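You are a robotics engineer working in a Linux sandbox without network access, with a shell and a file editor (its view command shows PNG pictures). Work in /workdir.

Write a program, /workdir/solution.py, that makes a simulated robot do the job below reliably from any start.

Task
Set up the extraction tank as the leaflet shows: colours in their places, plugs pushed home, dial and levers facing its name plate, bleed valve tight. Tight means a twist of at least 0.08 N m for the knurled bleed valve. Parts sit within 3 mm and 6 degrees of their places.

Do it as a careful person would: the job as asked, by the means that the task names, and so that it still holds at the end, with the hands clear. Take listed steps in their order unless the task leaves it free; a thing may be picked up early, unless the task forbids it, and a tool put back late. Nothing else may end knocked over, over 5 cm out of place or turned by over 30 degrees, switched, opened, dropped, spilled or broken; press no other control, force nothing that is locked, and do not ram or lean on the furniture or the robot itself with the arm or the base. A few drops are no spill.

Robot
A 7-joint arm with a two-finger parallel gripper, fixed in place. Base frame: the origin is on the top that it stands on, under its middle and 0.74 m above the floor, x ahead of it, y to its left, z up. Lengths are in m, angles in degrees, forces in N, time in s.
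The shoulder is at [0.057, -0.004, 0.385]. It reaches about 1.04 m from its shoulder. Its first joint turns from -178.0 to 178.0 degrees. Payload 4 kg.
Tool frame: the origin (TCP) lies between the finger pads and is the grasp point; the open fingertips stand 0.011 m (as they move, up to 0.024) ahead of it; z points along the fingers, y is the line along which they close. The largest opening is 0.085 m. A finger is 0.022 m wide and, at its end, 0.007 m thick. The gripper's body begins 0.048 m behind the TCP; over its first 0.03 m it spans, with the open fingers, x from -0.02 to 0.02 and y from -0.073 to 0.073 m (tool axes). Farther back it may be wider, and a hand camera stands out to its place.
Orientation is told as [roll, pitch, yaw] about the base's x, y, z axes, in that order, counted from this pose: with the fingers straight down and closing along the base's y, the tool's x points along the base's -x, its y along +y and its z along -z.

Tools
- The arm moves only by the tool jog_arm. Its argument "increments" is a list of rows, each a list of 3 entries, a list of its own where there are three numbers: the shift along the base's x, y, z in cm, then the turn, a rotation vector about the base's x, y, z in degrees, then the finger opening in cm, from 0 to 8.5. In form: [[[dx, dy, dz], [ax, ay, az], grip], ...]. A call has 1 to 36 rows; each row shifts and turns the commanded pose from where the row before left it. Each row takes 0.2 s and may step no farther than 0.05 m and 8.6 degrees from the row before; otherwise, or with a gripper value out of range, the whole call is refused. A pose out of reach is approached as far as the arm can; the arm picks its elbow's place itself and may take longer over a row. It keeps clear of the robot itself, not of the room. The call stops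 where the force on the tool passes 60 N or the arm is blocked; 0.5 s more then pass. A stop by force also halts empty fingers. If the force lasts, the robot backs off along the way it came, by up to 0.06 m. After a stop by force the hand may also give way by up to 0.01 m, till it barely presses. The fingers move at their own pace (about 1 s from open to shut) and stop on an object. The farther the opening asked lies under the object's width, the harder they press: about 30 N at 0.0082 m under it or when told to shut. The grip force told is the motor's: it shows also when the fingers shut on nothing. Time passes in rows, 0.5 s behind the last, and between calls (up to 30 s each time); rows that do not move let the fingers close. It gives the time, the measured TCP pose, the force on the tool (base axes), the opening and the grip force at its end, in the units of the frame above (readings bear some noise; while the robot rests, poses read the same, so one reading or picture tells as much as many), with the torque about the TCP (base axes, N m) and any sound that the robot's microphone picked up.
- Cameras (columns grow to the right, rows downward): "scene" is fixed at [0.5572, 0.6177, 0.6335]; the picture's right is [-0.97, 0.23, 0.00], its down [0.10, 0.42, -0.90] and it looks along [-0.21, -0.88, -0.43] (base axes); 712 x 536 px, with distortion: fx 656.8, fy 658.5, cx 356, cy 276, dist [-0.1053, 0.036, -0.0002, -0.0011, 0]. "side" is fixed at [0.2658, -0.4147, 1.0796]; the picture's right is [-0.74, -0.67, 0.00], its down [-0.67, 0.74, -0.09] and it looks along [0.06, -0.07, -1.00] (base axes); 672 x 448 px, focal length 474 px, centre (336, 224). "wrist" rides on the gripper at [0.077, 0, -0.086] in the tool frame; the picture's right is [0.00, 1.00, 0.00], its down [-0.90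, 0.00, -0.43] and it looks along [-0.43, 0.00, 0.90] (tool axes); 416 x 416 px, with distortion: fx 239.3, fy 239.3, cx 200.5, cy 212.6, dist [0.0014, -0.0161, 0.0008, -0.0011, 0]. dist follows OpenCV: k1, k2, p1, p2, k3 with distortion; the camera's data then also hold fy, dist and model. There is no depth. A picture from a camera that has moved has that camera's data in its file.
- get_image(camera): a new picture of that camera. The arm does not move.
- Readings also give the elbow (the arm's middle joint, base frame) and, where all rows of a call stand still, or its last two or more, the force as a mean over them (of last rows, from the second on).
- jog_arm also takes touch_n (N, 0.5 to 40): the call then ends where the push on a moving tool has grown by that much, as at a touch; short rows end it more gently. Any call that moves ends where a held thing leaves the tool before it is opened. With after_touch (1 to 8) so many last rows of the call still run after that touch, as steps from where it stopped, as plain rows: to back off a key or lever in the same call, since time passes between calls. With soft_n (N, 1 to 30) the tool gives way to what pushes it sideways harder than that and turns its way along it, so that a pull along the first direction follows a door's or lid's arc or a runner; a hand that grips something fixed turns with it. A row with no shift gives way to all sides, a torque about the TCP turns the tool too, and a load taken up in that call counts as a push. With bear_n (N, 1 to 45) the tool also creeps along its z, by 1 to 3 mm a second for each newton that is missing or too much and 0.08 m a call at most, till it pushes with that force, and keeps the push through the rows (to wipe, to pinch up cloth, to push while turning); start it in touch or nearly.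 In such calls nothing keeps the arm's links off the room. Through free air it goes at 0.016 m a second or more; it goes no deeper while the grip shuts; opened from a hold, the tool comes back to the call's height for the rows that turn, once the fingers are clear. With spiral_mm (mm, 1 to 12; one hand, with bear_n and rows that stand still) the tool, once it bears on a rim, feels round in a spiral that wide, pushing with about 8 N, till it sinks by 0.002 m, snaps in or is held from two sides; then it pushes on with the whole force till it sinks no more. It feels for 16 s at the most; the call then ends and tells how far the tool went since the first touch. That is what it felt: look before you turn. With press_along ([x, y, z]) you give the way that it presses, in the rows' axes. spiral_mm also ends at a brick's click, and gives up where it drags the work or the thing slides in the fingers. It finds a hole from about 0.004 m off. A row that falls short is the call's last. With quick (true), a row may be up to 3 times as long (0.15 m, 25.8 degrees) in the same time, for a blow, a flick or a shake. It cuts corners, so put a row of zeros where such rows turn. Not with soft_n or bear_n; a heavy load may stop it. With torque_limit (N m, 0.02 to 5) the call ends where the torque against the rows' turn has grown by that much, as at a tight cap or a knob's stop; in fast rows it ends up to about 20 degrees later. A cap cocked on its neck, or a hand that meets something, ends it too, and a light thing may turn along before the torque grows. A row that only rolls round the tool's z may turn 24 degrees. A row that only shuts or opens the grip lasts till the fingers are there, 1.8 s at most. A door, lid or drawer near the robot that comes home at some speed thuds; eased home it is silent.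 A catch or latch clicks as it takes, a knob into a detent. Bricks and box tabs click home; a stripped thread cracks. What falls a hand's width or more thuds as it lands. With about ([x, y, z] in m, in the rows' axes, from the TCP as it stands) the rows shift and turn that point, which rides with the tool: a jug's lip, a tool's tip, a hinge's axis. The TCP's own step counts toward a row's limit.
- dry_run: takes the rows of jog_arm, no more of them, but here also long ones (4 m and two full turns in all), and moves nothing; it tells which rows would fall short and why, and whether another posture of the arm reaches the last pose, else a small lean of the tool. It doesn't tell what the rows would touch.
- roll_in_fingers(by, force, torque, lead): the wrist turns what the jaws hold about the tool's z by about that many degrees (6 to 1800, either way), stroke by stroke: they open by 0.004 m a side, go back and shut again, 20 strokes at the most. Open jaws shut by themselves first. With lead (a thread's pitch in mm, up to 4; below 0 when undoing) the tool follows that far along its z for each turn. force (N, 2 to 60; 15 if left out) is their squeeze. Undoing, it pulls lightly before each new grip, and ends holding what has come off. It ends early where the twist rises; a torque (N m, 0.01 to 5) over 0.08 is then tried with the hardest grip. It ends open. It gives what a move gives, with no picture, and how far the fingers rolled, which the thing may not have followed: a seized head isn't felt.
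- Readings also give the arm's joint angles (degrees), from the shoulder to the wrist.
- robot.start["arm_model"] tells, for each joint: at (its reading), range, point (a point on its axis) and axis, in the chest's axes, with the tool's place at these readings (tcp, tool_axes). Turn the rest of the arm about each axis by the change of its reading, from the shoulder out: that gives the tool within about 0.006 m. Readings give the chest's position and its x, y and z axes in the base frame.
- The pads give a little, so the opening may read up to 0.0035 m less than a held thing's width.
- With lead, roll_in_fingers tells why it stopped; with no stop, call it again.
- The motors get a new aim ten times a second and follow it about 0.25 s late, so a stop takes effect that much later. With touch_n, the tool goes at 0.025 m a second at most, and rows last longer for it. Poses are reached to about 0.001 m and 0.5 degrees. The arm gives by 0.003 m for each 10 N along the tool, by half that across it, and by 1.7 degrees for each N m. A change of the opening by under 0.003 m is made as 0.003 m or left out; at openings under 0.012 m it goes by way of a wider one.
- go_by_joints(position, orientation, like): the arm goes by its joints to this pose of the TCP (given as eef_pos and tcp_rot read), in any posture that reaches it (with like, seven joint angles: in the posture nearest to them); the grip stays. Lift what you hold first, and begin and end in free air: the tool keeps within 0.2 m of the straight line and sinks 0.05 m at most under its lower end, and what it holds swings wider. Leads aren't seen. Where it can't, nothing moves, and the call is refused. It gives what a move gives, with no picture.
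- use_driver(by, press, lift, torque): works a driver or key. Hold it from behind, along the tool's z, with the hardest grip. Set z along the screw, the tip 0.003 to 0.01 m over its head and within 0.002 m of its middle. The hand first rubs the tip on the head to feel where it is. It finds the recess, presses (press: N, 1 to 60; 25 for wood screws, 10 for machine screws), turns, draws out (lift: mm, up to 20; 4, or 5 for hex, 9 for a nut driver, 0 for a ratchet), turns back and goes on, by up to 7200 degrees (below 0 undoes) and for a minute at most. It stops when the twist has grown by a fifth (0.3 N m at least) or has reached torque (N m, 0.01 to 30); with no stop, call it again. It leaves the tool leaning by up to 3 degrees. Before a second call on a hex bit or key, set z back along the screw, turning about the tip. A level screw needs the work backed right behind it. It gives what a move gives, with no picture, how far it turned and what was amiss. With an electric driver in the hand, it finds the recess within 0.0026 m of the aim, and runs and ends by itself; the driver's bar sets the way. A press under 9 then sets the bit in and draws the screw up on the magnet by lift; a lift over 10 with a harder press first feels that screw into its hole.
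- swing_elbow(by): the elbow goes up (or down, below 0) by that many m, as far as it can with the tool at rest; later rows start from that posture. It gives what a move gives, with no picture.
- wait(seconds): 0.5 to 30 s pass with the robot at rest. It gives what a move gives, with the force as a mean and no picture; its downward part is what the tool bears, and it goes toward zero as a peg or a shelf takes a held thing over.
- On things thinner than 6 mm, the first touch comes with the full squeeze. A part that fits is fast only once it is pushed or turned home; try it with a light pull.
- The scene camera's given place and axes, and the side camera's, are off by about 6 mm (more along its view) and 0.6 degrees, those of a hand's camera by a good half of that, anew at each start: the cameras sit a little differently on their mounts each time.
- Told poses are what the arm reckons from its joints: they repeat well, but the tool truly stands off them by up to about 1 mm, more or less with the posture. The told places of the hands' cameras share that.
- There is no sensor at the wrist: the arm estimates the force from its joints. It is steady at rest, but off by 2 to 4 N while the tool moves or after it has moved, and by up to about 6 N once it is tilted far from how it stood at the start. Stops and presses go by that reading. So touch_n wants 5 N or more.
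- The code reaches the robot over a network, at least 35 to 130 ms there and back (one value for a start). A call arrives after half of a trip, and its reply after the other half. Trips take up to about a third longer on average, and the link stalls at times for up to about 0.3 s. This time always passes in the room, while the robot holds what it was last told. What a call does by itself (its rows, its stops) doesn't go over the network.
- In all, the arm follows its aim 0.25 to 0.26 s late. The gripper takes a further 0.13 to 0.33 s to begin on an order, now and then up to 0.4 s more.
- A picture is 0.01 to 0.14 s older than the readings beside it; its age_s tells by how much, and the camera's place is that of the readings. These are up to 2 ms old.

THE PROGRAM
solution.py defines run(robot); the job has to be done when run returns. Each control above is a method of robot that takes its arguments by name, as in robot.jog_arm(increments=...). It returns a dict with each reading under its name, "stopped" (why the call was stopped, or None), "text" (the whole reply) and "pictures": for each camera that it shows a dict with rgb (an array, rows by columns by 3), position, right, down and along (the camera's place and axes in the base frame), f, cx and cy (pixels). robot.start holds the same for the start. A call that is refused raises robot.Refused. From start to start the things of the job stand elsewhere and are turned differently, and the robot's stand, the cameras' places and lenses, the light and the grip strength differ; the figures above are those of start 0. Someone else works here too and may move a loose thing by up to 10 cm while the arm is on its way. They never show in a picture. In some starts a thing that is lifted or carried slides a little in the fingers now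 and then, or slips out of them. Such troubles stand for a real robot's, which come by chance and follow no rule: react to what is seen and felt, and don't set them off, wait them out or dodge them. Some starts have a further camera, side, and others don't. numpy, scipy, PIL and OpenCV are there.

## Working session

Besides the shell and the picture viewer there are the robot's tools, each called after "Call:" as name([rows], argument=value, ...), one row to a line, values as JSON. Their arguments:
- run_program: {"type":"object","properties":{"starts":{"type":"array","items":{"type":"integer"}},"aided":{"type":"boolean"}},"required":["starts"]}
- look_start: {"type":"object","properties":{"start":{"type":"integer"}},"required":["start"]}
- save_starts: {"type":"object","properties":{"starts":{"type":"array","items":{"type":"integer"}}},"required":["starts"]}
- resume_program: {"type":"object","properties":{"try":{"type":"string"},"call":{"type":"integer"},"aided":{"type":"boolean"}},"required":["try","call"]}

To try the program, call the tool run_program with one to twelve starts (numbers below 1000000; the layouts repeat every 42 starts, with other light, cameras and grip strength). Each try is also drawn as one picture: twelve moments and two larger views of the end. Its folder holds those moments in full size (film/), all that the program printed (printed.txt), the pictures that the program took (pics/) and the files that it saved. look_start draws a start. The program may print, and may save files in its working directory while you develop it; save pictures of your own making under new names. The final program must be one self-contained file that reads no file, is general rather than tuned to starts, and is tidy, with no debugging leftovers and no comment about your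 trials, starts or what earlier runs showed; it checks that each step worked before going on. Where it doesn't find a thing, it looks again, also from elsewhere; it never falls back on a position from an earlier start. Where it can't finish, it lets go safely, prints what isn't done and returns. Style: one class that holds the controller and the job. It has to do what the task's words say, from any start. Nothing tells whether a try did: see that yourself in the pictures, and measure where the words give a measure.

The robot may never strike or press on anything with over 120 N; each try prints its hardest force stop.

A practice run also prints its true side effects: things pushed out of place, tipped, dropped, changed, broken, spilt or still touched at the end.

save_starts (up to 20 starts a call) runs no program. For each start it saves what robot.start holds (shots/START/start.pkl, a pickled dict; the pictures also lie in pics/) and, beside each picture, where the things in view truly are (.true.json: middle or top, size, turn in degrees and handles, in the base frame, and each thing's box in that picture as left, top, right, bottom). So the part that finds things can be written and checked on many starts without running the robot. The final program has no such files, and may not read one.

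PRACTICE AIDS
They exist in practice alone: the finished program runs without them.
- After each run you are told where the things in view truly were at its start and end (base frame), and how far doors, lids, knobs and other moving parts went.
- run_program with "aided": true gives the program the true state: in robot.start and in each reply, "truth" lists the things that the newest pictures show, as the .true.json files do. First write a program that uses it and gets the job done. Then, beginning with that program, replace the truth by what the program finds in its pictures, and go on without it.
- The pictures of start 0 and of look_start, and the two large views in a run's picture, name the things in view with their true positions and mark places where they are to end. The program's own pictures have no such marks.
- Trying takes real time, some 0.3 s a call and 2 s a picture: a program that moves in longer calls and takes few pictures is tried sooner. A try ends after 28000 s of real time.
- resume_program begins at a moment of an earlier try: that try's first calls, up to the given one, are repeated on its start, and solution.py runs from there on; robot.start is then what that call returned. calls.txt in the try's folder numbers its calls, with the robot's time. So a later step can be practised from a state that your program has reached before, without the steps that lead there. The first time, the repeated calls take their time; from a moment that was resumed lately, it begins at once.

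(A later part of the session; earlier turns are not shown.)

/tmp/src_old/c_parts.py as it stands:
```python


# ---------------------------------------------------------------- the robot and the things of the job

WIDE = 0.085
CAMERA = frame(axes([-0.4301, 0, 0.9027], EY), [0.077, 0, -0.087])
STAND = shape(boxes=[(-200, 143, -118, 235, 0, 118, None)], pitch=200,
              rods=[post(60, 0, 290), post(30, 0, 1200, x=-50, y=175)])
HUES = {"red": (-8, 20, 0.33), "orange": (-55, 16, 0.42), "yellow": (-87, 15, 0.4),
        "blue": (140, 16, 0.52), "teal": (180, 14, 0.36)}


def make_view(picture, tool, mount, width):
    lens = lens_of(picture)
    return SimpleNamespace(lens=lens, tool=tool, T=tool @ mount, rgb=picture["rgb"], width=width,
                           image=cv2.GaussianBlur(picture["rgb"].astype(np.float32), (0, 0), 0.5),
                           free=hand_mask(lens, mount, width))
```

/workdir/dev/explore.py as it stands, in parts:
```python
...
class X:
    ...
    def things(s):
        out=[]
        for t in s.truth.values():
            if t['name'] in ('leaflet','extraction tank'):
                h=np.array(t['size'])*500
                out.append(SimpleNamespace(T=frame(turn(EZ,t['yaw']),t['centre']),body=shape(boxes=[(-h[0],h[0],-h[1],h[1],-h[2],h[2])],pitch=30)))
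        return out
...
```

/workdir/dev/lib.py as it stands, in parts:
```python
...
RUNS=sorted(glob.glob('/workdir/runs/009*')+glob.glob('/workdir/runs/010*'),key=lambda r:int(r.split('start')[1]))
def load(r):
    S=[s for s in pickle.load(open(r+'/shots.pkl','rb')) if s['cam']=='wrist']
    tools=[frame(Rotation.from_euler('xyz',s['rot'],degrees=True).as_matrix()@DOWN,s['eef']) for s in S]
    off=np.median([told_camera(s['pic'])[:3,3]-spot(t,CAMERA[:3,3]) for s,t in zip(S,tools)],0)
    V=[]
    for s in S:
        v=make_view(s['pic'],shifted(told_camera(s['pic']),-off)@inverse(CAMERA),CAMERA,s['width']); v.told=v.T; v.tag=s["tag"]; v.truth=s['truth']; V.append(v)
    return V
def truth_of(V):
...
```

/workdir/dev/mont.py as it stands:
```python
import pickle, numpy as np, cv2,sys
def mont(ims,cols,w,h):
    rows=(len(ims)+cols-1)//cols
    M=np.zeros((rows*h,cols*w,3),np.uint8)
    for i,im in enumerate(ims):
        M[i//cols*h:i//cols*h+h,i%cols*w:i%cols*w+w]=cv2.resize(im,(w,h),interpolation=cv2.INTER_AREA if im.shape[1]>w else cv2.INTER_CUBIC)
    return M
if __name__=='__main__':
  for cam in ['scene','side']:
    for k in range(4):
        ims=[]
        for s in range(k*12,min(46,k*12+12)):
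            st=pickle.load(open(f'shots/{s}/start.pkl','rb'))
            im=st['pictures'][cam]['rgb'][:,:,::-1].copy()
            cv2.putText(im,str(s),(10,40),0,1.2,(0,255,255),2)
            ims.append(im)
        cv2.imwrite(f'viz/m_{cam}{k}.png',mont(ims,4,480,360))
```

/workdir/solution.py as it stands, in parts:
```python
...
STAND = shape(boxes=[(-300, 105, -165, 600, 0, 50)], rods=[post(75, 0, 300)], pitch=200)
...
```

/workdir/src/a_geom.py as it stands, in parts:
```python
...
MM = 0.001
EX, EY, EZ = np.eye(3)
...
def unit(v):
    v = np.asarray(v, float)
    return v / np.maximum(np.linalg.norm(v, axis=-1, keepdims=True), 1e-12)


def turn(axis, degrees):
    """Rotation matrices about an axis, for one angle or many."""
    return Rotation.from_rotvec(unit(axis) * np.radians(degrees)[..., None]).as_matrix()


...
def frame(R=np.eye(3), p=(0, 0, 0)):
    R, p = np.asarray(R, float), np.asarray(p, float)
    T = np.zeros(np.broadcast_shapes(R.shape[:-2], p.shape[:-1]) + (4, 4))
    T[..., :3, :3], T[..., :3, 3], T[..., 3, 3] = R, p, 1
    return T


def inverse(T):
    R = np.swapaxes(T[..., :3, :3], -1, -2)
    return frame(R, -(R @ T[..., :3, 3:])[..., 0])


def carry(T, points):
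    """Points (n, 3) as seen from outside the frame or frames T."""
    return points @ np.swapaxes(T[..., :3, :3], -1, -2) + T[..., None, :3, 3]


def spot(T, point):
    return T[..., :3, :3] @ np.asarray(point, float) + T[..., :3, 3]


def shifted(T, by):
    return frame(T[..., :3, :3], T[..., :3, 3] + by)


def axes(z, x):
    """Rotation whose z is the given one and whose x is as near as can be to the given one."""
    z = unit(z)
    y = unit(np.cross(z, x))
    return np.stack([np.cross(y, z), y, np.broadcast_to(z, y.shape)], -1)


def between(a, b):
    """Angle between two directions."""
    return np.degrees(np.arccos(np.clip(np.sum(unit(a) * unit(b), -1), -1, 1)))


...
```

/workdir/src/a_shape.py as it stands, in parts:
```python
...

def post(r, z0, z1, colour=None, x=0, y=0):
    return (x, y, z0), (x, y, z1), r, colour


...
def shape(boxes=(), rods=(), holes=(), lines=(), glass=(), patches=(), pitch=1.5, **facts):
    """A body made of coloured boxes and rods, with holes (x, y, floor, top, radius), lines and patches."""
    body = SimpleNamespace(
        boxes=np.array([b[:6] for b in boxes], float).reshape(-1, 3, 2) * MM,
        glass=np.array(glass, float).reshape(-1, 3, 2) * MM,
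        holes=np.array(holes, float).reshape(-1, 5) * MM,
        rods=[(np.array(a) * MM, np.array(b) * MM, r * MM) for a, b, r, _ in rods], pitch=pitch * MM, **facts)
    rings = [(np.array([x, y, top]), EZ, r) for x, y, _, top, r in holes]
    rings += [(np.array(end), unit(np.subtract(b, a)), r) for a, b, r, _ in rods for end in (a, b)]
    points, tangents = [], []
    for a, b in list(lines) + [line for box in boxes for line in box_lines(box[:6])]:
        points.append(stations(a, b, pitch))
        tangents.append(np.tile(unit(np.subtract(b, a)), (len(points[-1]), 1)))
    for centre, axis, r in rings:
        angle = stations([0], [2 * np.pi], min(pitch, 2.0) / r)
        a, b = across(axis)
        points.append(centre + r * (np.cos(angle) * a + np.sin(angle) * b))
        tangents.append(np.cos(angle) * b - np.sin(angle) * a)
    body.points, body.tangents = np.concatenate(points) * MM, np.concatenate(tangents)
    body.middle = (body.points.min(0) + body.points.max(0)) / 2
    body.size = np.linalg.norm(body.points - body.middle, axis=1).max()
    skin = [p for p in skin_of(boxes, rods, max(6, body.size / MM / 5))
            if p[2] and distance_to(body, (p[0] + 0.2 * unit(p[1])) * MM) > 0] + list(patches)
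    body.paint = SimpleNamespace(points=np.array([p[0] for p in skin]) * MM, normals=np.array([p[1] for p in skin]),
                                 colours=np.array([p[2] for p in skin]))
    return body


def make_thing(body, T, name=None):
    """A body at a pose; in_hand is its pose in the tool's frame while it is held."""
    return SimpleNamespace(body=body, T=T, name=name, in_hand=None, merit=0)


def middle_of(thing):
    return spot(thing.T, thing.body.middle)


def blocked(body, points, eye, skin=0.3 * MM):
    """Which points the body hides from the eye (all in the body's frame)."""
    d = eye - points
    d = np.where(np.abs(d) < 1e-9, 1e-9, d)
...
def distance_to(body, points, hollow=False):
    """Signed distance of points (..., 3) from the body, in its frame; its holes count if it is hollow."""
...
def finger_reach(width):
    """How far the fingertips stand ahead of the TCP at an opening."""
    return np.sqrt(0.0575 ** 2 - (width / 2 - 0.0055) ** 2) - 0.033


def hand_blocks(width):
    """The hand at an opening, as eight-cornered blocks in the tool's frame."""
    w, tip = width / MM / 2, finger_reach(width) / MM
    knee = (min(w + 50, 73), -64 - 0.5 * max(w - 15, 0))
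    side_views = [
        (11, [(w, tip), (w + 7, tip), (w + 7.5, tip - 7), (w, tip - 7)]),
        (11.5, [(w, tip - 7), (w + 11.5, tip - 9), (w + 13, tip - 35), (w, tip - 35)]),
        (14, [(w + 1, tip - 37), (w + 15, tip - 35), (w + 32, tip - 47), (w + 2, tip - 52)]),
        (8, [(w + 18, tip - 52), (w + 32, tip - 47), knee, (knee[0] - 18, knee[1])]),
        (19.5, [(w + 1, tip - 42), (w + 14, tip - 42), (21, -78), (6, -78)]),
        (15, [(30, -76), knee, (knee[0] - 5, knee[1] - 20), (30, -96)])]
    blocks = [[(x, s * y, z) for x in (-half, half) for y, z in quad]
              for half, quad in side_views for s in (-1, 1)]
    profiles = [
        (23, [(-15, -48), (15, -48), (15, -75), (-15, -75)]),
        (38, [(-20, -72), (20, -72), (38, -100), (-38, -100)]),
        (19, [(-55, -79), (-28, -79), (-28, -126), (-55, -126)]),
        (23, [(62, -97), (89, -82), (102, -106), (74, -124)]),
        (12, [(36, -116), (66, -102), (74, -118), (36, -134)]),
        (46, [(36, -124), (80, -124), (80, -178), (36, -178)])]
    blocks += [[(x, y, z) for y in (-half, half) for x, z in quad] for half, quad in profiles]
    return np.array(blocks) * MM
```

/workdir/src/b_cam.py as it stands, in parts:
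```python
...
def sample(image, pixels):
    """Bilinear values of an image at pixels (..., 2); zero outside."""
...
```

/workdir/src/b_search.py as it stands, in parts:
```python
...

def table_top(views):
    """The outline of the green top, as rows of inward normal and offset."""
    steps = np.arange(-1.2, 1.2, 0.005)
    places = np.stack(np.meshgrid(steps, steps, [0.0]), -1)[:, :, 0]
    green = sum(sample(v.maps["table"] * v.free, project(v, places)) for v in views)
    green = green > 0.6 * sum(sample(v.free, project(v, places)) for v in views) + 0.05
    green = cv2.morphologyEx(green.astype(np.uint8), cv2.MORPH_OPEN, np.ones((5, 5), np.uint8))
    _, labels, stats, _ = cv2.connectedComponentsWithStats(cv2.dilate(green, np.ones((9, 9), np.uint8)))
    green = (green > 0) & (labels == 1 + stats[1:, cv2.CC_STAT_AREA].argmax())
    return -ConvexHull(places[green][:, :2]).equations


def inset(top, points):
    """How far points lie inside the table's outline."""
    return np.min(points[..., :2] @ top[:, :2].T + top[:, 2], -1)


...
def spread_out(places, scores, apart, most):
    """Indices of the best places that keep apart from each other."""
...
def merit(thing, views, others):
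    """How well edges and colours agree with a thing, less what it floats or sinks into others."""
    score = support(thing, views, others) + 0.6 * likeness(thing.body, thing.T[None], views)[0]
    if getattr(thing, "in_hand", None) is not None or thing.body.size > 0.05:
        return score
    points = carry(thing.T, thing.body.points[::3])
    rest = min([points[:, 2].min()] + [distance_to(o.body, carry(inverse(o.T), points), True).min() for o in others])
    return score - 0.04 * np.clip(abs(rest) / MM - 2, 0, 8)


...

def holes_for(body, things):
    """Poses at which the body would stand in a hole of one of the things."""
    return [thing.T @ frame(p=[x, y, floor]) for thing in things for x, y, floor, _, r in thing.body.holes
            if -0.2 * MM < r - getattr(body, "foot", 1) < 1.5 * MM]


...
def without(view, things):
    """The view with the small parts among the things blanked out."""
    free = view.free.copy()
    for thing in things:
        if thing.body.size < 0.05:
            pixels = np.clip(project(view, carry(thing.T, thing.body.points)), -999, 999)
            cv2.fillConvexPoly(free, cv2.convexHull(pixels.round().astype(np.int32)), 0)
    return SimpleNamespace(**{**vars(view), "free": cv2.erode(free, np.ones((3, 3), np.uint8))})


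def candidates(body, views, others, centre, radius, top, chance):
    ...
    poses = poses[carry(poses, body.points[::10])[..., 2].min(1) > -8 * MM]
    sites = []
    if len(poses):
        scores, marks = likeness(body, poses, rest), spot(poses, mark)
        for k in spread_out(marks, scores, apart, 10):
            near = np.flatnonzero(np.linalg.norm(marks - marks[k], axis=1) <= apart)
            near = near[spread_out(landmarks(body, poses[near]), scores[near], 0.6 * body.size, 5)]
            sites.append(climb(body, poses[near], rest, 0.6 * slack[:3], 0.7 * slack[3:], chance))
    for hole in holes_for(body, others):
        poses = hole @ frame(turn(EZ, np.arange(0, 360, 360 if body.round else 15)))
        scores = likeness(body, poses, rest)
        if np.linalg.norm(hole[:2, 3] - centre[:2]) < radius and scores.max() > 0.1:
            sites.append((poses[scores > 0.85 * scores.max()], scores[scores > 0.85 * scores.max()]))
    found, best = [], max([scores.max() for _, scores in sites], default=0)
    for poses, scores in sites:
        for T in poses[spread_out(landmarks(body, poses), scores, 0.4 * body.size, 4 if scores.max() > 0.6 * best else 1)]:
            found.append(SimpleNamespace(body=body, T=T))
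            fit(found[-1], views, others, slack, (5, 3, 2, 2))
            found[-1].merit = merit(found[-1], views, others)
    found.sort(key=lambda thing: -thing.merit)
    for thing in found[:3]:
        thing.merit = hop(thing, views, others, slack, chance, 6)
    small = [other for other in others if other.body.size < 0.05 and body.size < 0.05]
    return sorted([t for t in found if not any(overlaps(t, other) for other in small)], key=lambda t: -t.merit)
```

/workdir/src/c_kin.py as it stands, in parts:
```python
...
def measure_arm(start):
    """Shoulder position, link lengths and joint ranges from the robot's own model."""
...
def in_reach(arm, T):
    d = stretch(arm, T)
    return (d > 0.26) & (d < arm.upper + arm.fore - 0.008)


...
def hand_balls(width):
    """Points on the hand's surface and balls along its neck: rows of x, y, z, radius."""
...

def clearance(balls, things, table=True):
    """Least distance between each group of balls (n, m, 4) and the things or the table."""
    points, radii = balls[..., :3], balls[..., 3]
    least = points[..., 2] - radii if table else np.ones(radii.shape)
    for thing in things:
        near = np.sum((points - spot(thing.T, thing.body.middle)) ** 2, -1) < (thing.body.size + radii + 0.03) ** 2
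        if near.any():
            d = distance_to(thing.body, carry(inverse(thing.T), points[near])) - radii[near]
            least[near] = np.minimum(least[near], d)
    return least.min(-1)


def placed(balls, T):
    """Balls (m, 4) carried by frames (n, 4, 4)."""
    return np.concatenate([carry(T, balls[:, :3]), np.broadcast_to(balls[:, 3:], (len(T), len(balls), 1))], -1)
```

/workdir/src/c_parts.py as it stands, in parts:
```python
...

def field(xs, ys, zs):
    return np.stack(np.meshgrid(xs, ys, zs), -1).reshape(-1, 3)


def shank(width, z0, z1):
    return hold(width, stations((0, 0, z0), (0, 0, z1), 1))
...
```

```bash
cd /workdir; cat > src/c_plan.py <<'E'


# ---------------------------------------------------------------- choosing grips

WIDE = 0.085
GAP = 4 * MM          # between a pad and a part while the fingers go round it
SKIM = 0.8 * MM       # between the fingertips and the table


@lru_cache(None)
def finger_planes(width):
    """The faces (blocks, 6, 4) of the finger on the tool's +y side."""
    planes = [np.unique(ConvexHull(block).equations.round(7), axis=0) for block in hand_blocks(width)[1:10:2]]
    return np.array([np.resize(p, (6, 4)) for p in planes], np.float32)


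def hand_room(poses, width, things):
    """How near the hand comes to the things at each of many poses; it may come nearer to the table."""
    width = round(width, 3)
    balls = placed(hand_balls(width), poses).astype(np.float32)
    room = np.minimum(clearance(balls, things, False), clearance(balls, []) + GAP - SKIM)
    edges = [carry(t.T, t.body.points[::2 if t.body.small else 1]) for t in things
             if np.linalg.norm(poses[:, :3, 3] - middle_of(t), axis=1).min() < t.body.size + 0.06]
    if edges:
        local = carry(inverse(poses).astype(np.float32), np.concatenate(edges).astype(np.float32))
        local[..., 1] = np.abs(local[..., 1])
        near = np.all(np.abs(local - [0, width / 2 + 0.015, -0.02]) < [0.022, 0.028, 0.052], -1)
        planes = finger_planes(width)
        depth = np.einsum("nk,bfk->nbf", local[near], planes[..., :3]) + planes[..., 3]
        np.minimum.at(room, np.nonzero(near)[0], depth.max(2).min(1))
    return room


def above_table(poses, width):
    """The tool poses, raised as far as it takes to keep the fingertips off the table."""
    lowest = carry(poses, hand_blocks(width)[:4].reshape(-1, 3))[..., 2].min(-1)
    return shifted(poses, np.maximum(SKIM - lowest, 0)[..., None] * EZ)


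def stands(thing):
    return thing.T[2, 2] > 0.85


def grips(thing, hold):
    """Tool poses in a thing's frame that take it by a hold as it lies, and how poor each grip is."""
    down = -thing.T[2, :3]
    if hold.closing is not None:
        lines = np.array([hold.closing, -hold.closing])
    else:
        lines = turn(EZ, np.arange(0, 360, 15)) @ (EX if stands(thing) else unit(np.cross(EZ, down)))
    lines = lines[np.abs(lines @ down) < (0.55 if stands(thing) else 0.35)]
    if not len(lines):
        return np.zeros((0, 4, 4)), np.zeros(0)
    plumb = -EZ if stands(thing) else down
    ahead = plumb - (lines @ plumb)[:, None] * lines
    tilts = np.arange(-60, 61, 15 if thing.body.small else 5)
    R = (axes(ahead, np.cross(lines, ahead))[:, None] @ turn(EY, tilts)).reshape(-1, 1, 1, 3, 3)
    tip, centre = finger_reach(hold.width), hold.contacts.mean(0)
    anchors = hold.contacts[spread_out(hold.contacts, -np.linalg.norm(hold.contacts - centre, axis=1),
                                       (3.5 if thing.body.small else 7.5) * MM, 24)]
    depths = np.array([-1, 2, 4, 7, 11, 16] if thing.body.small else [1, 3, 5, 7]) * MM
    poses = frame(R, anchors[:, None] - R[..., 2] * (tip - depths)[:, None]).reshape(-1, 4, 4)
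    poses = inverse(thing.T) @ above_table(thing.T @ poses, hold.width)
    keys = np.c_[poses[:, :3, 3] / (2 * MM), poses[:, :3, 1:3].reshape(-1, 6) * 50]
    poses = poses[np.unique(keys.round(), axis=0, return_index=True)[1]]
    local = carry(inverse(poses).astype(np.float32), hold.contacts.astype(np.float32))
    inside = np.minimum(np.minimum(0.011 - np.abs(local[..., 0]), tip - local[..., 2]), local[..., 2] - tip + 0.03)
    share = (inside > 0.5 * MM) / np.maximum((inside > 0.5 * MM).sum(1, keepdims=True), 1)
    pinch = share @ hold.contacts
    length = np.sqrt(12 * np.maximum(share @ np.sum(hold.contacts ** 2, 1) - np.sum(pinch ** 2, 1), 0))
    costs = (hold.cost + 1.2 * np.maximum(17 - length / MM, 0) + 2 * np.maximum(5.5 - inside.max(1) / MM, 0)
             + (0.08 if thing.body.small else 0.25) * np.linalg.norm(pinch - thing.body.middle, axis=1) / MM
             + 0.3 * np.abs(between(poses[:, :3, 1], down) - 90) * (not stands(thing)))
    return poses[length > 3.5 * MM], costs[length > 3.5 * MM]


def tightness(room):
    """The cost of little room for the hand; without room it is past all others."""
    return np.where(room > 0.4 * MM, 4 * np.maximum(GAP - 0.2 * MM - room, 0) / MM + np.maximum(8 - room / MM, 0) / 4, 999)


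def awkwardness(arm, poses, weight):
    """The cost of leaning the tool; out of reach it is past all others."""
    tilt = between(poses[..., :3, 2], -EZ)
    return np.where(in_reach(arm, poses) & (tilt < 77), weight * tilt + 0.3 * np.maximum(tilt - 48, 0), 999)


def make_site(base, frames, depth=0.0, costs=0.0, push=0, screwed=False):
    """Where a thing may go: poses in the frame of a base (or the robot's), each so deep in a hole."""
    frames = np.reshape(frames, (-1, 4, 4))
    return SimpleNamespace(base=base, frames=frames, depth=depth, costs=np.zeros(len(frames)) + costs,
                           push=push, screwed=screwed)


def goals_of(site):
    return site.frames if site.base is None else site.base.T @ site.frames


def all_round(frames, step=15):
    return (np.reshape(frames, (-1, 1, 4, 4)) @ frame(turn(EZ, np.arange(0, 360, step)))).reshape(-1, 4, 4)


def moves(arm, thing, site, others, worst):
    """Ways to take a thing to a site with room for the hand, the best first: grip, width, goal, cost."""
    goals, found = goals_of(site), []
    for hold in thing.body.holds:
        poses, costs = grips(thing, hold)
        costs = costs + awkwardness(arm, thing.T @ poses, 0.05)
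        if site.screwed:
            costs[between(poses[:, :3, 2], -EZ) + np.linalg.norm(poses[:, :2, 3], axis=1) / MM > 1] = 999
        keep = np.argsort(costs)[:min(np.sum(costs < worst), 400000 // len(goals))]
        poses, costs = poses[keep], costs[keep]
        places = goals @ poses[:, None]
        turned = np.einsum("nmij,nij->nm", places[..., :3, :3], (thing.T @ poses)[:, :3, :3])
        pairs = costs[:, None] + site.costs + awkwardness(arm, places, 0.15) + 0.7 * (3 - turned)
        order = np.argsort(pairs.min(1)) if len(pairs) else []
        for first in range(0, min(len(order), 2400), 60):
            chunk = order[first:first + 60]
            bound = min([worst] + [move.cost + 3 for move in found])
            chunk = chunk[pairs[chunk].min(1) < bound]
            if not len(chunk):
                break
            picks = thing.T @ poses[chunk]
            room = np.minimum(hand_room(picks, hold.width + 2 * GAP, [thing, *others]),
                              hand_room(picks, hold.width, [thing]) + GAP)
            for rise in (0.015, 0.035):
                ok = room > 0
                if ok.any():
                    room[ok] = np.minimum(room[ok], hand_room(shifted(picks[ok], rise * EZ), hold.width + 2 * GAP, others))
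            totals = pairs[chunk] + tightness(room)[:, None]
            best = np.argsort(totals, axis=None)[:120]
            i, j = np.unravel_index(best[totals.flat[best] < bound], totals.shape)
            if len(i):
                total = totals[i, j] + tightness(hand_room(places[chunk[i], j], hold.width + GAP, others))
                found += [SimpleNamespace(grip=poses[chunk[a]], width=hold.width, site=site, goal=b, cost=c)
                          for a, b, c in zip(i, j, total) if c < worst]
    return sorted(found, key=lambda move: move.cost)
E
python - <<'E'
p='/workdir/src/b_search.py'; s=open(p).read()
s=s.replace('''def table_top(views):
    """The outline of the green top, as rows of inward normal and offset."""
    steps = np.arange(-1.2, 1.2, 0.005)
    places = np.stack(np.meshgrid(steps, steps, [0.0]), -1)[:, :, 0]
''','''def table_top(views):
    """The green top: its outline (rows of inward normal and offset) and how much of it is bare round each place."""
    steps = np.arange(-1.2, 1.2, 0.005)
    places = np.stack(np.meshgrid(steps, steps, [0.0]), -1)[:, :, 0]
''')
s=s.replace('''    return -ConvexHull(places[green][:, :2]).equations
''','''    return SimpleNamespace(edges=-ConvexHull(places[green][:, :2]).equations,
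                           bare=0.005 * cv2.distanceTransform(green.astype(np.uint8), cv2.DIST_L2, 5))


def bare_round(top, points):
    return sample(top.bare, (points[..., :2] + 1.2) / 0.005)
''')
s=s.replace("top[:, :2].T + top[:, 2]","top.edges[:, :2].T + top.edges[:, 2]")
s=s.replace('''    if getattr(thing, "in_hand", None) is not None or thing.body.size > 0.05:''','''    if thing.in_hand is not None or not thing.body.small:''')
s=s.replace("if thing.body.size < 0.05:","if thing.body.small:").replace("if other.body.size < 0.05 and body.size < 0.05]","if other.body.small and body.small]")
s=s.replace("found.append(SimpleNamespace(body=body, T=T))","found.append(make_thing(body, T))")
s=s.replace('''def holes_for(body, things):
    """Poses at which the body would stand in a hole of one of the things."""
    return [thing.T @ frame(p=[x, y, floor]) for thing in things for x, y, floor, _, r in thing.body.holes
            if -0.2 * MM < r - getattr(body, "foot", 1) < 1.5 * MM]
''','''def holes_for(body, thing, radius):
    """Poses in a thing's frame at which a small body would stand in a hole that fits a radius of it."""
    return [frame(p=[x, y, floor]) for x, y, floor, _, r in thing.body.holes if -0.2 * MM < r - radius < 1.5 * MM]
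'''.replace("holes_for(body, thing, radius)","holes_for(thing, radius)").replace("a small body would stand in a hole that fits a radius of it","a foot of a radius would stand in one of its holes"))
s=s.replace("    for hole in holes_for(body, others):\n","    for hole in [o.T @ h for o in others if body.small and stands(o) for h in holes_for(o, body.foot)]:\n")
open(p,'w').write(s)
p='/workdir/src/c_plan.py'; s=open(p).read()
s=s.replace('''def stands(thing):
    return thing.T[2, 2] > 0.85


''','')
open(p,'w').write(s)
p='/workdir/src/a_shape.py'; s=open(p).read()
s=s.replace('''def middle_of(thing):
    return spot(thing.T, thing.body.middle)
''','''def middle_of(thing):
    return spot(thing.T, thing.body.middle)


def stands(thing):
    return thing.T[2, 2] > 0.85
''')
open(p,'w').write(s)
E
cat > dev/t_moves.py <<'E'
exec(open('/workdir/dev/lib.py').read())
store={**pickle.load(open('/workdir/dev/store0.pkl','rb')),**pickle.load(open('/workdir/dev/store1.pkl','rb'))}
def nm(k):
    w=k.split()
    return 'gauge' if 'gauge' in k else 'valve' if 'valve' in k else 'stopcock %d'%(int(w[-1])%3+1) if 'stopcock' in k else w[0]+' '+w[-1]
for r in RUNS[int(sys.argv[1])::2][:int(sys.argv[2])]:
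    s=int(r.split('start')[1]); arm=measure_arm(pickle.load(open(f'/workdir/shots/{s}/start.pkl','rb')))
    TR=truth_of(load(r)); _,bT,poses=store[r]; th={'board':make_thing(BOARD,bT),'stand':make_thing(STAND,frame())}
    for k,T in poses.items(): th[nm(k)]=make_thing(SMALL_THINGS[nm(k)],T)
    for k,n,z in (('extraction tank','tank',0),('white tube rack','rack',.006),('teal tank lid','lid',.006),('leaflet','leaflet',0)):
        th[n]=make_thing(LARGE_THINGS[n],frame(turn(EZ,TR[k]['yaw']),[*TR[k]['centre'][:2],z]))
    P=lambda *p:frame(p=np.array(p)*MM)
    sites=[('rack',make_site(th['tank'],all_round(P(0,0,9),180)))]
    sites+=[(c+' tube',make_site(th['rack'],all_round(P(x,0,3)))) for c,x in zip(COLOURS,ROW)]
    sites+=[('lid',make_site(th['tank'],P(0,0,64))),('gauge',make_site(th['lid'],P(-66,33,19.7))),('valve',make_site(th['lid'],all_round(P(66,33,19)),screwed=True))]
    sites+=[('stopcock %d'%(k+1),make_site(th['lid'],P(x,0,21))) for k,x in enumerate(ROW)]
    sites+=[(c+' cartridge',make_site(th['lid'],all_round(P(x,0,47)))) for c,x in zip(COLOURS,ROW)]
    print('start',s)
    for n,site in sites:
        if n not in th: continue
        t=th[n]; t0=time.time(); M=moves(arm,t,site,[o for o in th.values() if o is not t],70); dt=time.time()-t0
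        if M:
            m=M[0]; a=t.T@m.grip; b=goals_of(site)[m.goal]@m.grip
            print('  %-17s tilt%3.0f cost %4.1f w%4.1f pick%3.0f place%3.0f cam%s tip %s n%d %.1fs'%(n,between(t.T[:3,2],EZ),m.cost,m.width/MM,between(a[:3,2],-EZ),between(b[:3,2],-EZ),'+' if b[2,0]>0 else '-',np.round(spot(m.grip,[0,0,finger_reach(m.width)])/MM),len(M),dt))
        else: print('  %-17s tilt%3.0f none %.1fs'%(n,between(t.T[:3,2],EZ),dt))
        t.T=goals_of(site)[0]
E
OMP_NUM_THREADS=1 python dev/t_moves.py 0 3
```

```text
start 0
  rack              tilt  0 none 6.6s
  red tube          tilt  0 cost  3.1 w18.0 pick  0 place  0 cam- tip [ 0.  0. 31.] n654 6.0s
  yellow tube       tilt  1 cost  3.2 w18.0 pick  1 place  0 cam- tip [ 0.  0. 31.] n652 10.2s
  blue tube         tilt  3 cost  3.3 w18.0 pick  3 place  0 cam+ tip [-0. -0. 31.] n740 9.3s
  lid               tilt  0 cost 12.2 w26.0 pick 20 place 20 cam+ tip [ 0.  0. 22.] n20 0.5s
  gauge             tilt  1 cost  3.3 w19.8 pick  1 place  0 cam- tip [ 0.  0. 22.] n160 1.2s
  valve             tilt  6 cost  8.6 w25.4 pick  6 place  0 cam+ tip [ 0. -0. 15.] n360 0.8s
  stopcock 1        tilt 88 cost 60.5 w14.9 pick 30 place 58 cam- tip [-1. -0. 32.] n7 1.4s
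  stopcock 2        tilt 88 none 0.0s
  stopcock 3        tilt 88 none 0.8s
  red cartridge     tilt 87 none 0.4s
  yellow cartridge  tilt 90 cost 22.9 w18.6 pick 30 place 60 cam- tip [ 1. -4. 13.] n62 0.5s
  blue cartridge    tilt 82 cost 10.5 w18.6 pick 45 place 37 cam- tip [-2. -2. 27.] n105 0.9s
start 7
  rack              tilt  0 none 2.9s
  red tube          tilt 88 none 2.2s
  yellow tube       tilt  0 cost  3.1 w18.0 pick  0 place  0 cam- tip [ 0.  0. 32.] n566 13.2s
  blue tube         tilt  0 cost  3.1 w18.0 pick  0 place  0 cam- tip [ 0. -0. 32.] n885 14.8s
  lid               tilt  0 cost  9.0 w26.0 pick 15 place 15 cam+ tip [-16.  -0.  22.] n24 0.4s
  gauge             tilt 84 cost 30.4 w41.4 pick 32 place 54 cam+ tip [-0.  0. 40.] n29 0.2s
  valve             tilt  5 cost  8.8 w25.4 pick  5 place  0 cam+ tip [ 0.  0. 16.] n360 0.6s
  stopcock 1        tilt 70 none 0.2s
  stopcock 2        tilt177 none 0.0s
  stopcock 3        tilt 87 none 0.0s
  red cartridge     tilt 89 cost 18.1 w18.6 pick 30 place 59 cam- tip [-0. -4. 20.] n67 0.4s
  yellow cartridge  tilt 89 cost 11.2 w18.6 pick 45 place 44 cam+ tip [-0. -1. 27.] n84 0.3s
  blue cartridge    tilt 89 cost 11.3 w18.6 pick 45 place 44 cam- tip [ 1. -1. 27.] n52 0.3s
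start 12
  rack              tilt  0 none 3.1s
  red tube          tilt 87 cost 34.5 w18.0 pick 45 place 42 cam+ tip [-1. -0. 45.] n89 1.5s
  yellow tube       tilt  0 cost  8.6 w18.0 pick 15 place 15 cam- tip [ 0.  1. 35.] n630 13.8s
  blue tube         tilt  4 cost  3.3 w18.0 pick  4 place  0 cam- tip [-0.  0. 31.] n666 9.5s
  lid               tilt  0 cost  9.6 w26.0 pick 15 place 15 cam+ tip [ 8.  0. 22.] n28 0.1s
  gauge             tilt 11 cost  5.1 w19.8 pick 11 place  0 cam+ tip [ 0. -0. 26.] n194 1.3s
  valve             tilt  5 cost  7.6 w25.4 pick  5 place  0 cam- tip [ 0.  0. 15.] n358 0.6s
  stopcock 1        tilt 88 none 0.1s
  stopcock 2        tilt 85 none 0.1s
  stopcock 3        tilt 92 none 0.0s
  red cartridge     tilt 82 cost 12.8 w18.6 pick 30 place 52 cam- tip [ 0. -3. 30.] n134 1.2s
  yellow cartridge  tilt  0 cost  3.0 w18.6 pick  0 place  0 cam- tip [ 0.  0. 30.] n364 7.9s
  blue cartridge    tilt 88 cost 24.8 w18.6 pick 15 place 73 cam+ tip [ 1. -5. 21.] n24 0.4s
```

```bash
cd /workdir; python - <<'E'
p='/workdir/src/c_kin.py'; s=open(p).read()
a=s.index('def clearance('); b=s.index('def placed(')
s=s[:a]+'''def clearance(balls, things, table=True):
    """Least distance between each group of balls (n, m, 4) and the things or the table, up to 3 cm."""
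    flat = balls.reshape(-1, 4)
    bottoms = flat[:, 2] - flat[:, 3]
    least = np.minimum(bottoms, 0.03) if table else np.full(len(flat), 0.03)
    for thing in things:
        corners = carry(thing.T, thing.body.corners)
        low, high = corners.min(0) - 0.03, corners.max(0) + 0.03
        near = np.flatnonzero(bottoms < high[2])
        for k in (0, 1):
            near = near[np.abs(flat[near, k] - (low[k] + high[k]) / 2) < (high[k] - low[k]) / 2 + flat[near, 3]]
        if len(near):
            d = distance_to(thing.body, carry(inverse(thing.T), flat[near, :3])) - flat[near, 3]
            least[near] = np.minimum(least[near], d)
    return least.reshape(balls.shape[:-1]).min(-1)


'''+s[b:]
open(p,'w').write(s)
p='/workdir/src/a_shape.py'; s=open(p).read()
s=s.replace('''    body.size = np.linalg.norm(body.points - body.middle, axis=1).max()
''','''    body.size = np.linalg.norm(body.points - body.middle, axis=1).max()
    extent = np.concatenate([body.points, *np.swapaxes(body.glass, 1, 2)])
    body.corners = field(*zip(extent.min(0), extent.max(0)))
''')
s=s.replace('''def post(r''','''def field(xs, ys, zs):
    return np.stack(np.meshgrid(xs, ys, zs), -1).reshape(-1, 3)


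def post(r''')
s=s.replace("[(w + 1, tip - 37), (w + 15, tip - 35), (w + 32, tip - 47), (w + 2, tip - 52)]","[(w + 0.5, tip - 35), (w + 15, tip - 35), (w + 32, tip - 47), (w + 1, tip - 52)]")
open(p,'w').write(s)
p='/workdir/src/c_parts.py'; s=open(p).read()
s=s.replace('''def field(xs, ys, zs):
    return np.stack(np.meshgrid(xs, ys, zs), -1).reshape(-1, 3)


''','')
open(p,'w').write(s)
p='/workdir/src/c_plan.py'; s=open(p).read()
s=s.replace('''    costs = (hold.cost + 1.2 * np.maximum(17 - length / MM, 0) + 2 * np.maximum(5.5 - inside.max(1) / MM, 0)
             + (0.08 if thing.body.small else 0.25) * np.linalg.norm(pinch - thing.body.middle, axis=1) / MM
''','''    local = carry(inverse(poses).astype(np.float32), thing.body.points[::8].astype(np.float32))
    buried = np.max((tip - local[..., 2]) * (np.abs(local[..., 0]) < 0.014), 1)
    costs = (hold.cost + 1.2 * np.maximum(17 - length / MM, 0) + 2 * np.maximum(5.5 - inside.max(1) / MM, 0)
             + (0.06 if thing.body.small else 0.25) * np.linalg.norm(pinch - thing.body.middle, axis=1) / MM
             + 0.4 * np.maximum(buried / MM - 24, 0)
''')
a=s.index('def moves(')
s=s[:a]+'''def room_to_take(thing, picks, width, others):
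    """The least room that the hand has as it comes down round a thing to each of many poses."""
    room = hand_room(picks, width + 2 * GAP, [thing, *others])
    for rise, opening, things in ((0, width + MM, [thing]), (0.015, width + 2 * GAP, others), (0.035, width + 2 * GAP, others)):
        ok = room > 0
        if ok.any():
            found = hand_room(shifted(picks[ok], rise * EZ), opening, things)
            room[ok] = np.minimum(room[ok], found if rise else np.sign(found))
    return room


def best_move(arm, thing, site, others, worst, usable):
    """The best way to take a thing to a site with room for the hand, or None if all cost more than the worst."""
    goals, best = goals_of(site), None
    for hold in thing.body.holds:
        poses, costs = grips(thing, hold)
        costs = costs + awkwardness(arm, thing.T @ poses, 0.05)
        if site.screwed:
            costs[between(poses[:, :3, 2], -EZ) + np.linalg.norm(poses[:, :2, 3], axis=1) / MM > 1] = 999
        keep = np.argsort(costs)[:min(np.sum(costs < worst), 200000 // len(goals))]
        poses, picks = poses[keep], thing.T @ poses[keep]
        places = goals @ poses[:, None]
        turned = 3 - np.einsum("nmij,nij->nm", places[..., :3, :3], picks[:, :3, :3])
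        pairs = costs[keep, None] + site.costs + awkwardness(arm, places, 0.15) + 0.7 * turned
        order = np.argsort(pairs.min(1))[:2400]
        for chunk in np.split(order, np.arange(40, len(order), 40)):
            chunk = chunk[pairs[chunk].min(1) < worst - 3]
            if not len(chunk):
                break
            totals = pairs[chunk] + tightness(room_to_take(thing, picks[chunk], hold.width, others))[:, None]
            first = np.argsort(totals, axis=None)[:80]
            i, j = np.unravel_index(first[totals.flat[first] < worst], totals.shape)
            if not len(i):
                continue
            totals = totals[i, j] + tightness(hand_room(places[chunk[i], j], hold.width + GAP, others))
            for k in np.argsort(totals):
                move = SimpleNamespace(grip=poses[chunk[i[k]]], width=hold.width, site=site, goal=j[k], cost=totals[k])
                if move.cost < worst and usable(picks[chunk[i[k]]]) and usable(places[chunk[i[k]], j[k]]):
                    best, worst = move, move.cost
    return best
'''
open(p,'w').write(s)
p='/workdir/dev/t_moves.py'; s=open(p).read()
s=s.replace("M=moves(arm,t,site,[o for o in th.values() if o is not t],70); dt=time.time()-t0","""O=[o for o in th.values() if o is not t]; M=best_move(arm,t,site,O,70,lambda T:True)
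        if M is None and t.body.small:
            hs=holes_for(th['board'],t.body.berth)+(holes_for(th['board'],.0045) if 'stop' in n else []); print('   park:',end='')
            site2=make_site(th['board'],all_round(hs,30)); M=best_move(arm,t,site2,O,90,lambda T:True)
        M=[M] if M else []; dt=time.time()-t0""").replace("b=goals_of(site)[m.goal]","b=goals_of(m.site)[m.goal]")
open(p,'w').write(s)
E
OMP_NUM_THREADS=1 python dev/t_moves.py 0 3
```

```text
start 0
  rack              tilt  0 none 2.0s
  red tube          tilt  0 cost  2.8 w18.0 pick  0 place  0 cam- tip [ 0.  0. 31.] n1 0.2s
  yellow tube       tilt  1 cost  2.8 w18.0 pick  1 place  0 cam- tip [ 0.  0. 31.] n1 0.2s
  blue tube         tilt  3 cost  2.9 w18.0 pick  3 place  0 cam+ tip [-0. -0. 31.] n1 0.2s
  lid               tilt  0 cost 12.2 w26.0 pick 20 place 20 cam- tip [ 0.  0. 22.] n1 0.0s
  gauge             tilt  1 cost  3.9 w19.8 pick  1 place  0 cam+ tip [ 0. -0. 44.] n1 0.1s
  valve             tilt  6 cost  8.4 w25.4 pick  6 place  0 cam+ tip [ 0. -0. 15.] n1 0.0s
  stopcock 1        tilt 88 cost 60.2 w14.9 pick 30 place 58 cam- tip [-1. -0. 32.] n1 0.5s
   park:  stopcock 2        tilt 88 none 0.0s
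   park:  stopcock 3        tilt 88 none 0.6s
   park:  red cartridge     tilt 87 none 0.3s
  yellow cartridge  tilt 90 cost 22.5 w18.6 pick 30 place 60 cam- tip [ 1. -4. 13.] n1 0.1s
  blue cartridge    tilt 82 cost 10.6 w18.6 pick 45 place 37 cam- tip [-2. -2. 25.] n1 0.1s
start 7
  rack              tilt  0 none 0.9s
   park:  red tube          tilt 88 cost 40.3 w18.0 pick 21 place 73 cam+ tip [ 1. -1. 34.] n1 1.1s
  yellow tube       tilt  0 cost  3.6 w18.0 pick  0 place  0 cam- tip [-0. -0. 31.] n1 0.3s
  blue tube         tilt  0 cost  2.8 w18.0 pick  0 place  0 cam- tip [ 0. -0. 32.] n1 0.3s
  lid               tilt  0 cost 10.7 w26.0 pick 20 place 20 cam+ tip [ 0.  0. 22.] n1 0.0s
  gauge             tilt 84 cost 30.1 w41.4 pick 32 place 54 cam+ tip [-0.  0. 40.] n1 0.1s
  valve             tilt  5 cost  8.6 w25.4 pick  5 place  0 cam+ tip [ 0.  0. 16.] n1 0.1s
   park:  stopcock 1        tilt 70 cost 52.8 w14.9 pick  0 place 70 cam+ tip [ 1.  0. 22.] n1 1.1s
   park:  stopcock 2        tilt177 none 0.1s
   park:  stopcock 3        tilt 87 none 0.0s
  red cartridge     tilt 89 cost 17.9 w18.6 pick 30 place 59 cam- tip [-0. -4. 20.] n1 0.1s
  yellow cartridge  tilt 89 cost 11.2 w18.6 pick 45 place 44 cam+ tip [-0. -1. 27.] n1 0.1s
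  blue cartridge    tilt 89 cost 11.3 w18.6 pick 45 place 44 cam- tip [ 1. -2. 29.] n1 0.1s
start 12
  rack              tilt  0 none 1.4s
  red tube          tilt 87 cost 34.8 w18.0 pick 60 place 27 cam- tip [ 1.  0. 35.] n1 0.5s
  yellow tube       tilt  0 cost  8.2 w18.0 pick 15 place 15 cam- tip [ 0.  1. 35.] n1 0.6s
  blue tube         tilt  4 cost  3.0 w18.0 pick  4 place  0 cam- tip [-0.  0. 31.] n1 0.3s
  lid               tilt  0 cost  9.6 w26.0 pick 15 place 15 cam- tip [ 8.  0. 22.] n1 0.0s
  gauge             tilt 11 cost  5.5 w19.8 pick 11 place  0 cam+ tip [ 0.  0. 44.] n1 0.1s
  valve             tilt  5 cost  7.4 w25.4 pick  5 place  0 cam- tip [ 0.  0. 15.] n1 0.0s
   park:  stopcock 1        tilt 88 none 0.3s
   park:  stopcock 2        tilt 85 cost 50.8 w14.9 pick 15 place 70 cam+ tip [ 1.  0. 26.] n1 0.4s
   park:  stopcock 3        tilt 92 none 0.2s
  red cartridge     tilt 82 cost 12.8 w18.6 pick 30 place 52 cam- tip [ 0. -3. 30.] n1 0.2s
  yellow cartridge  tilt  0 cost  7.2 w18.6 pick 30 place 30 cam- tip [ 0. -0. 21.] n1 0.4s
  blue cartridge    tilt 88 cost 24.5 w18.6 pick 15 place 73 cam+ tip [ 1. -5. 21.] n1 0.1s
```

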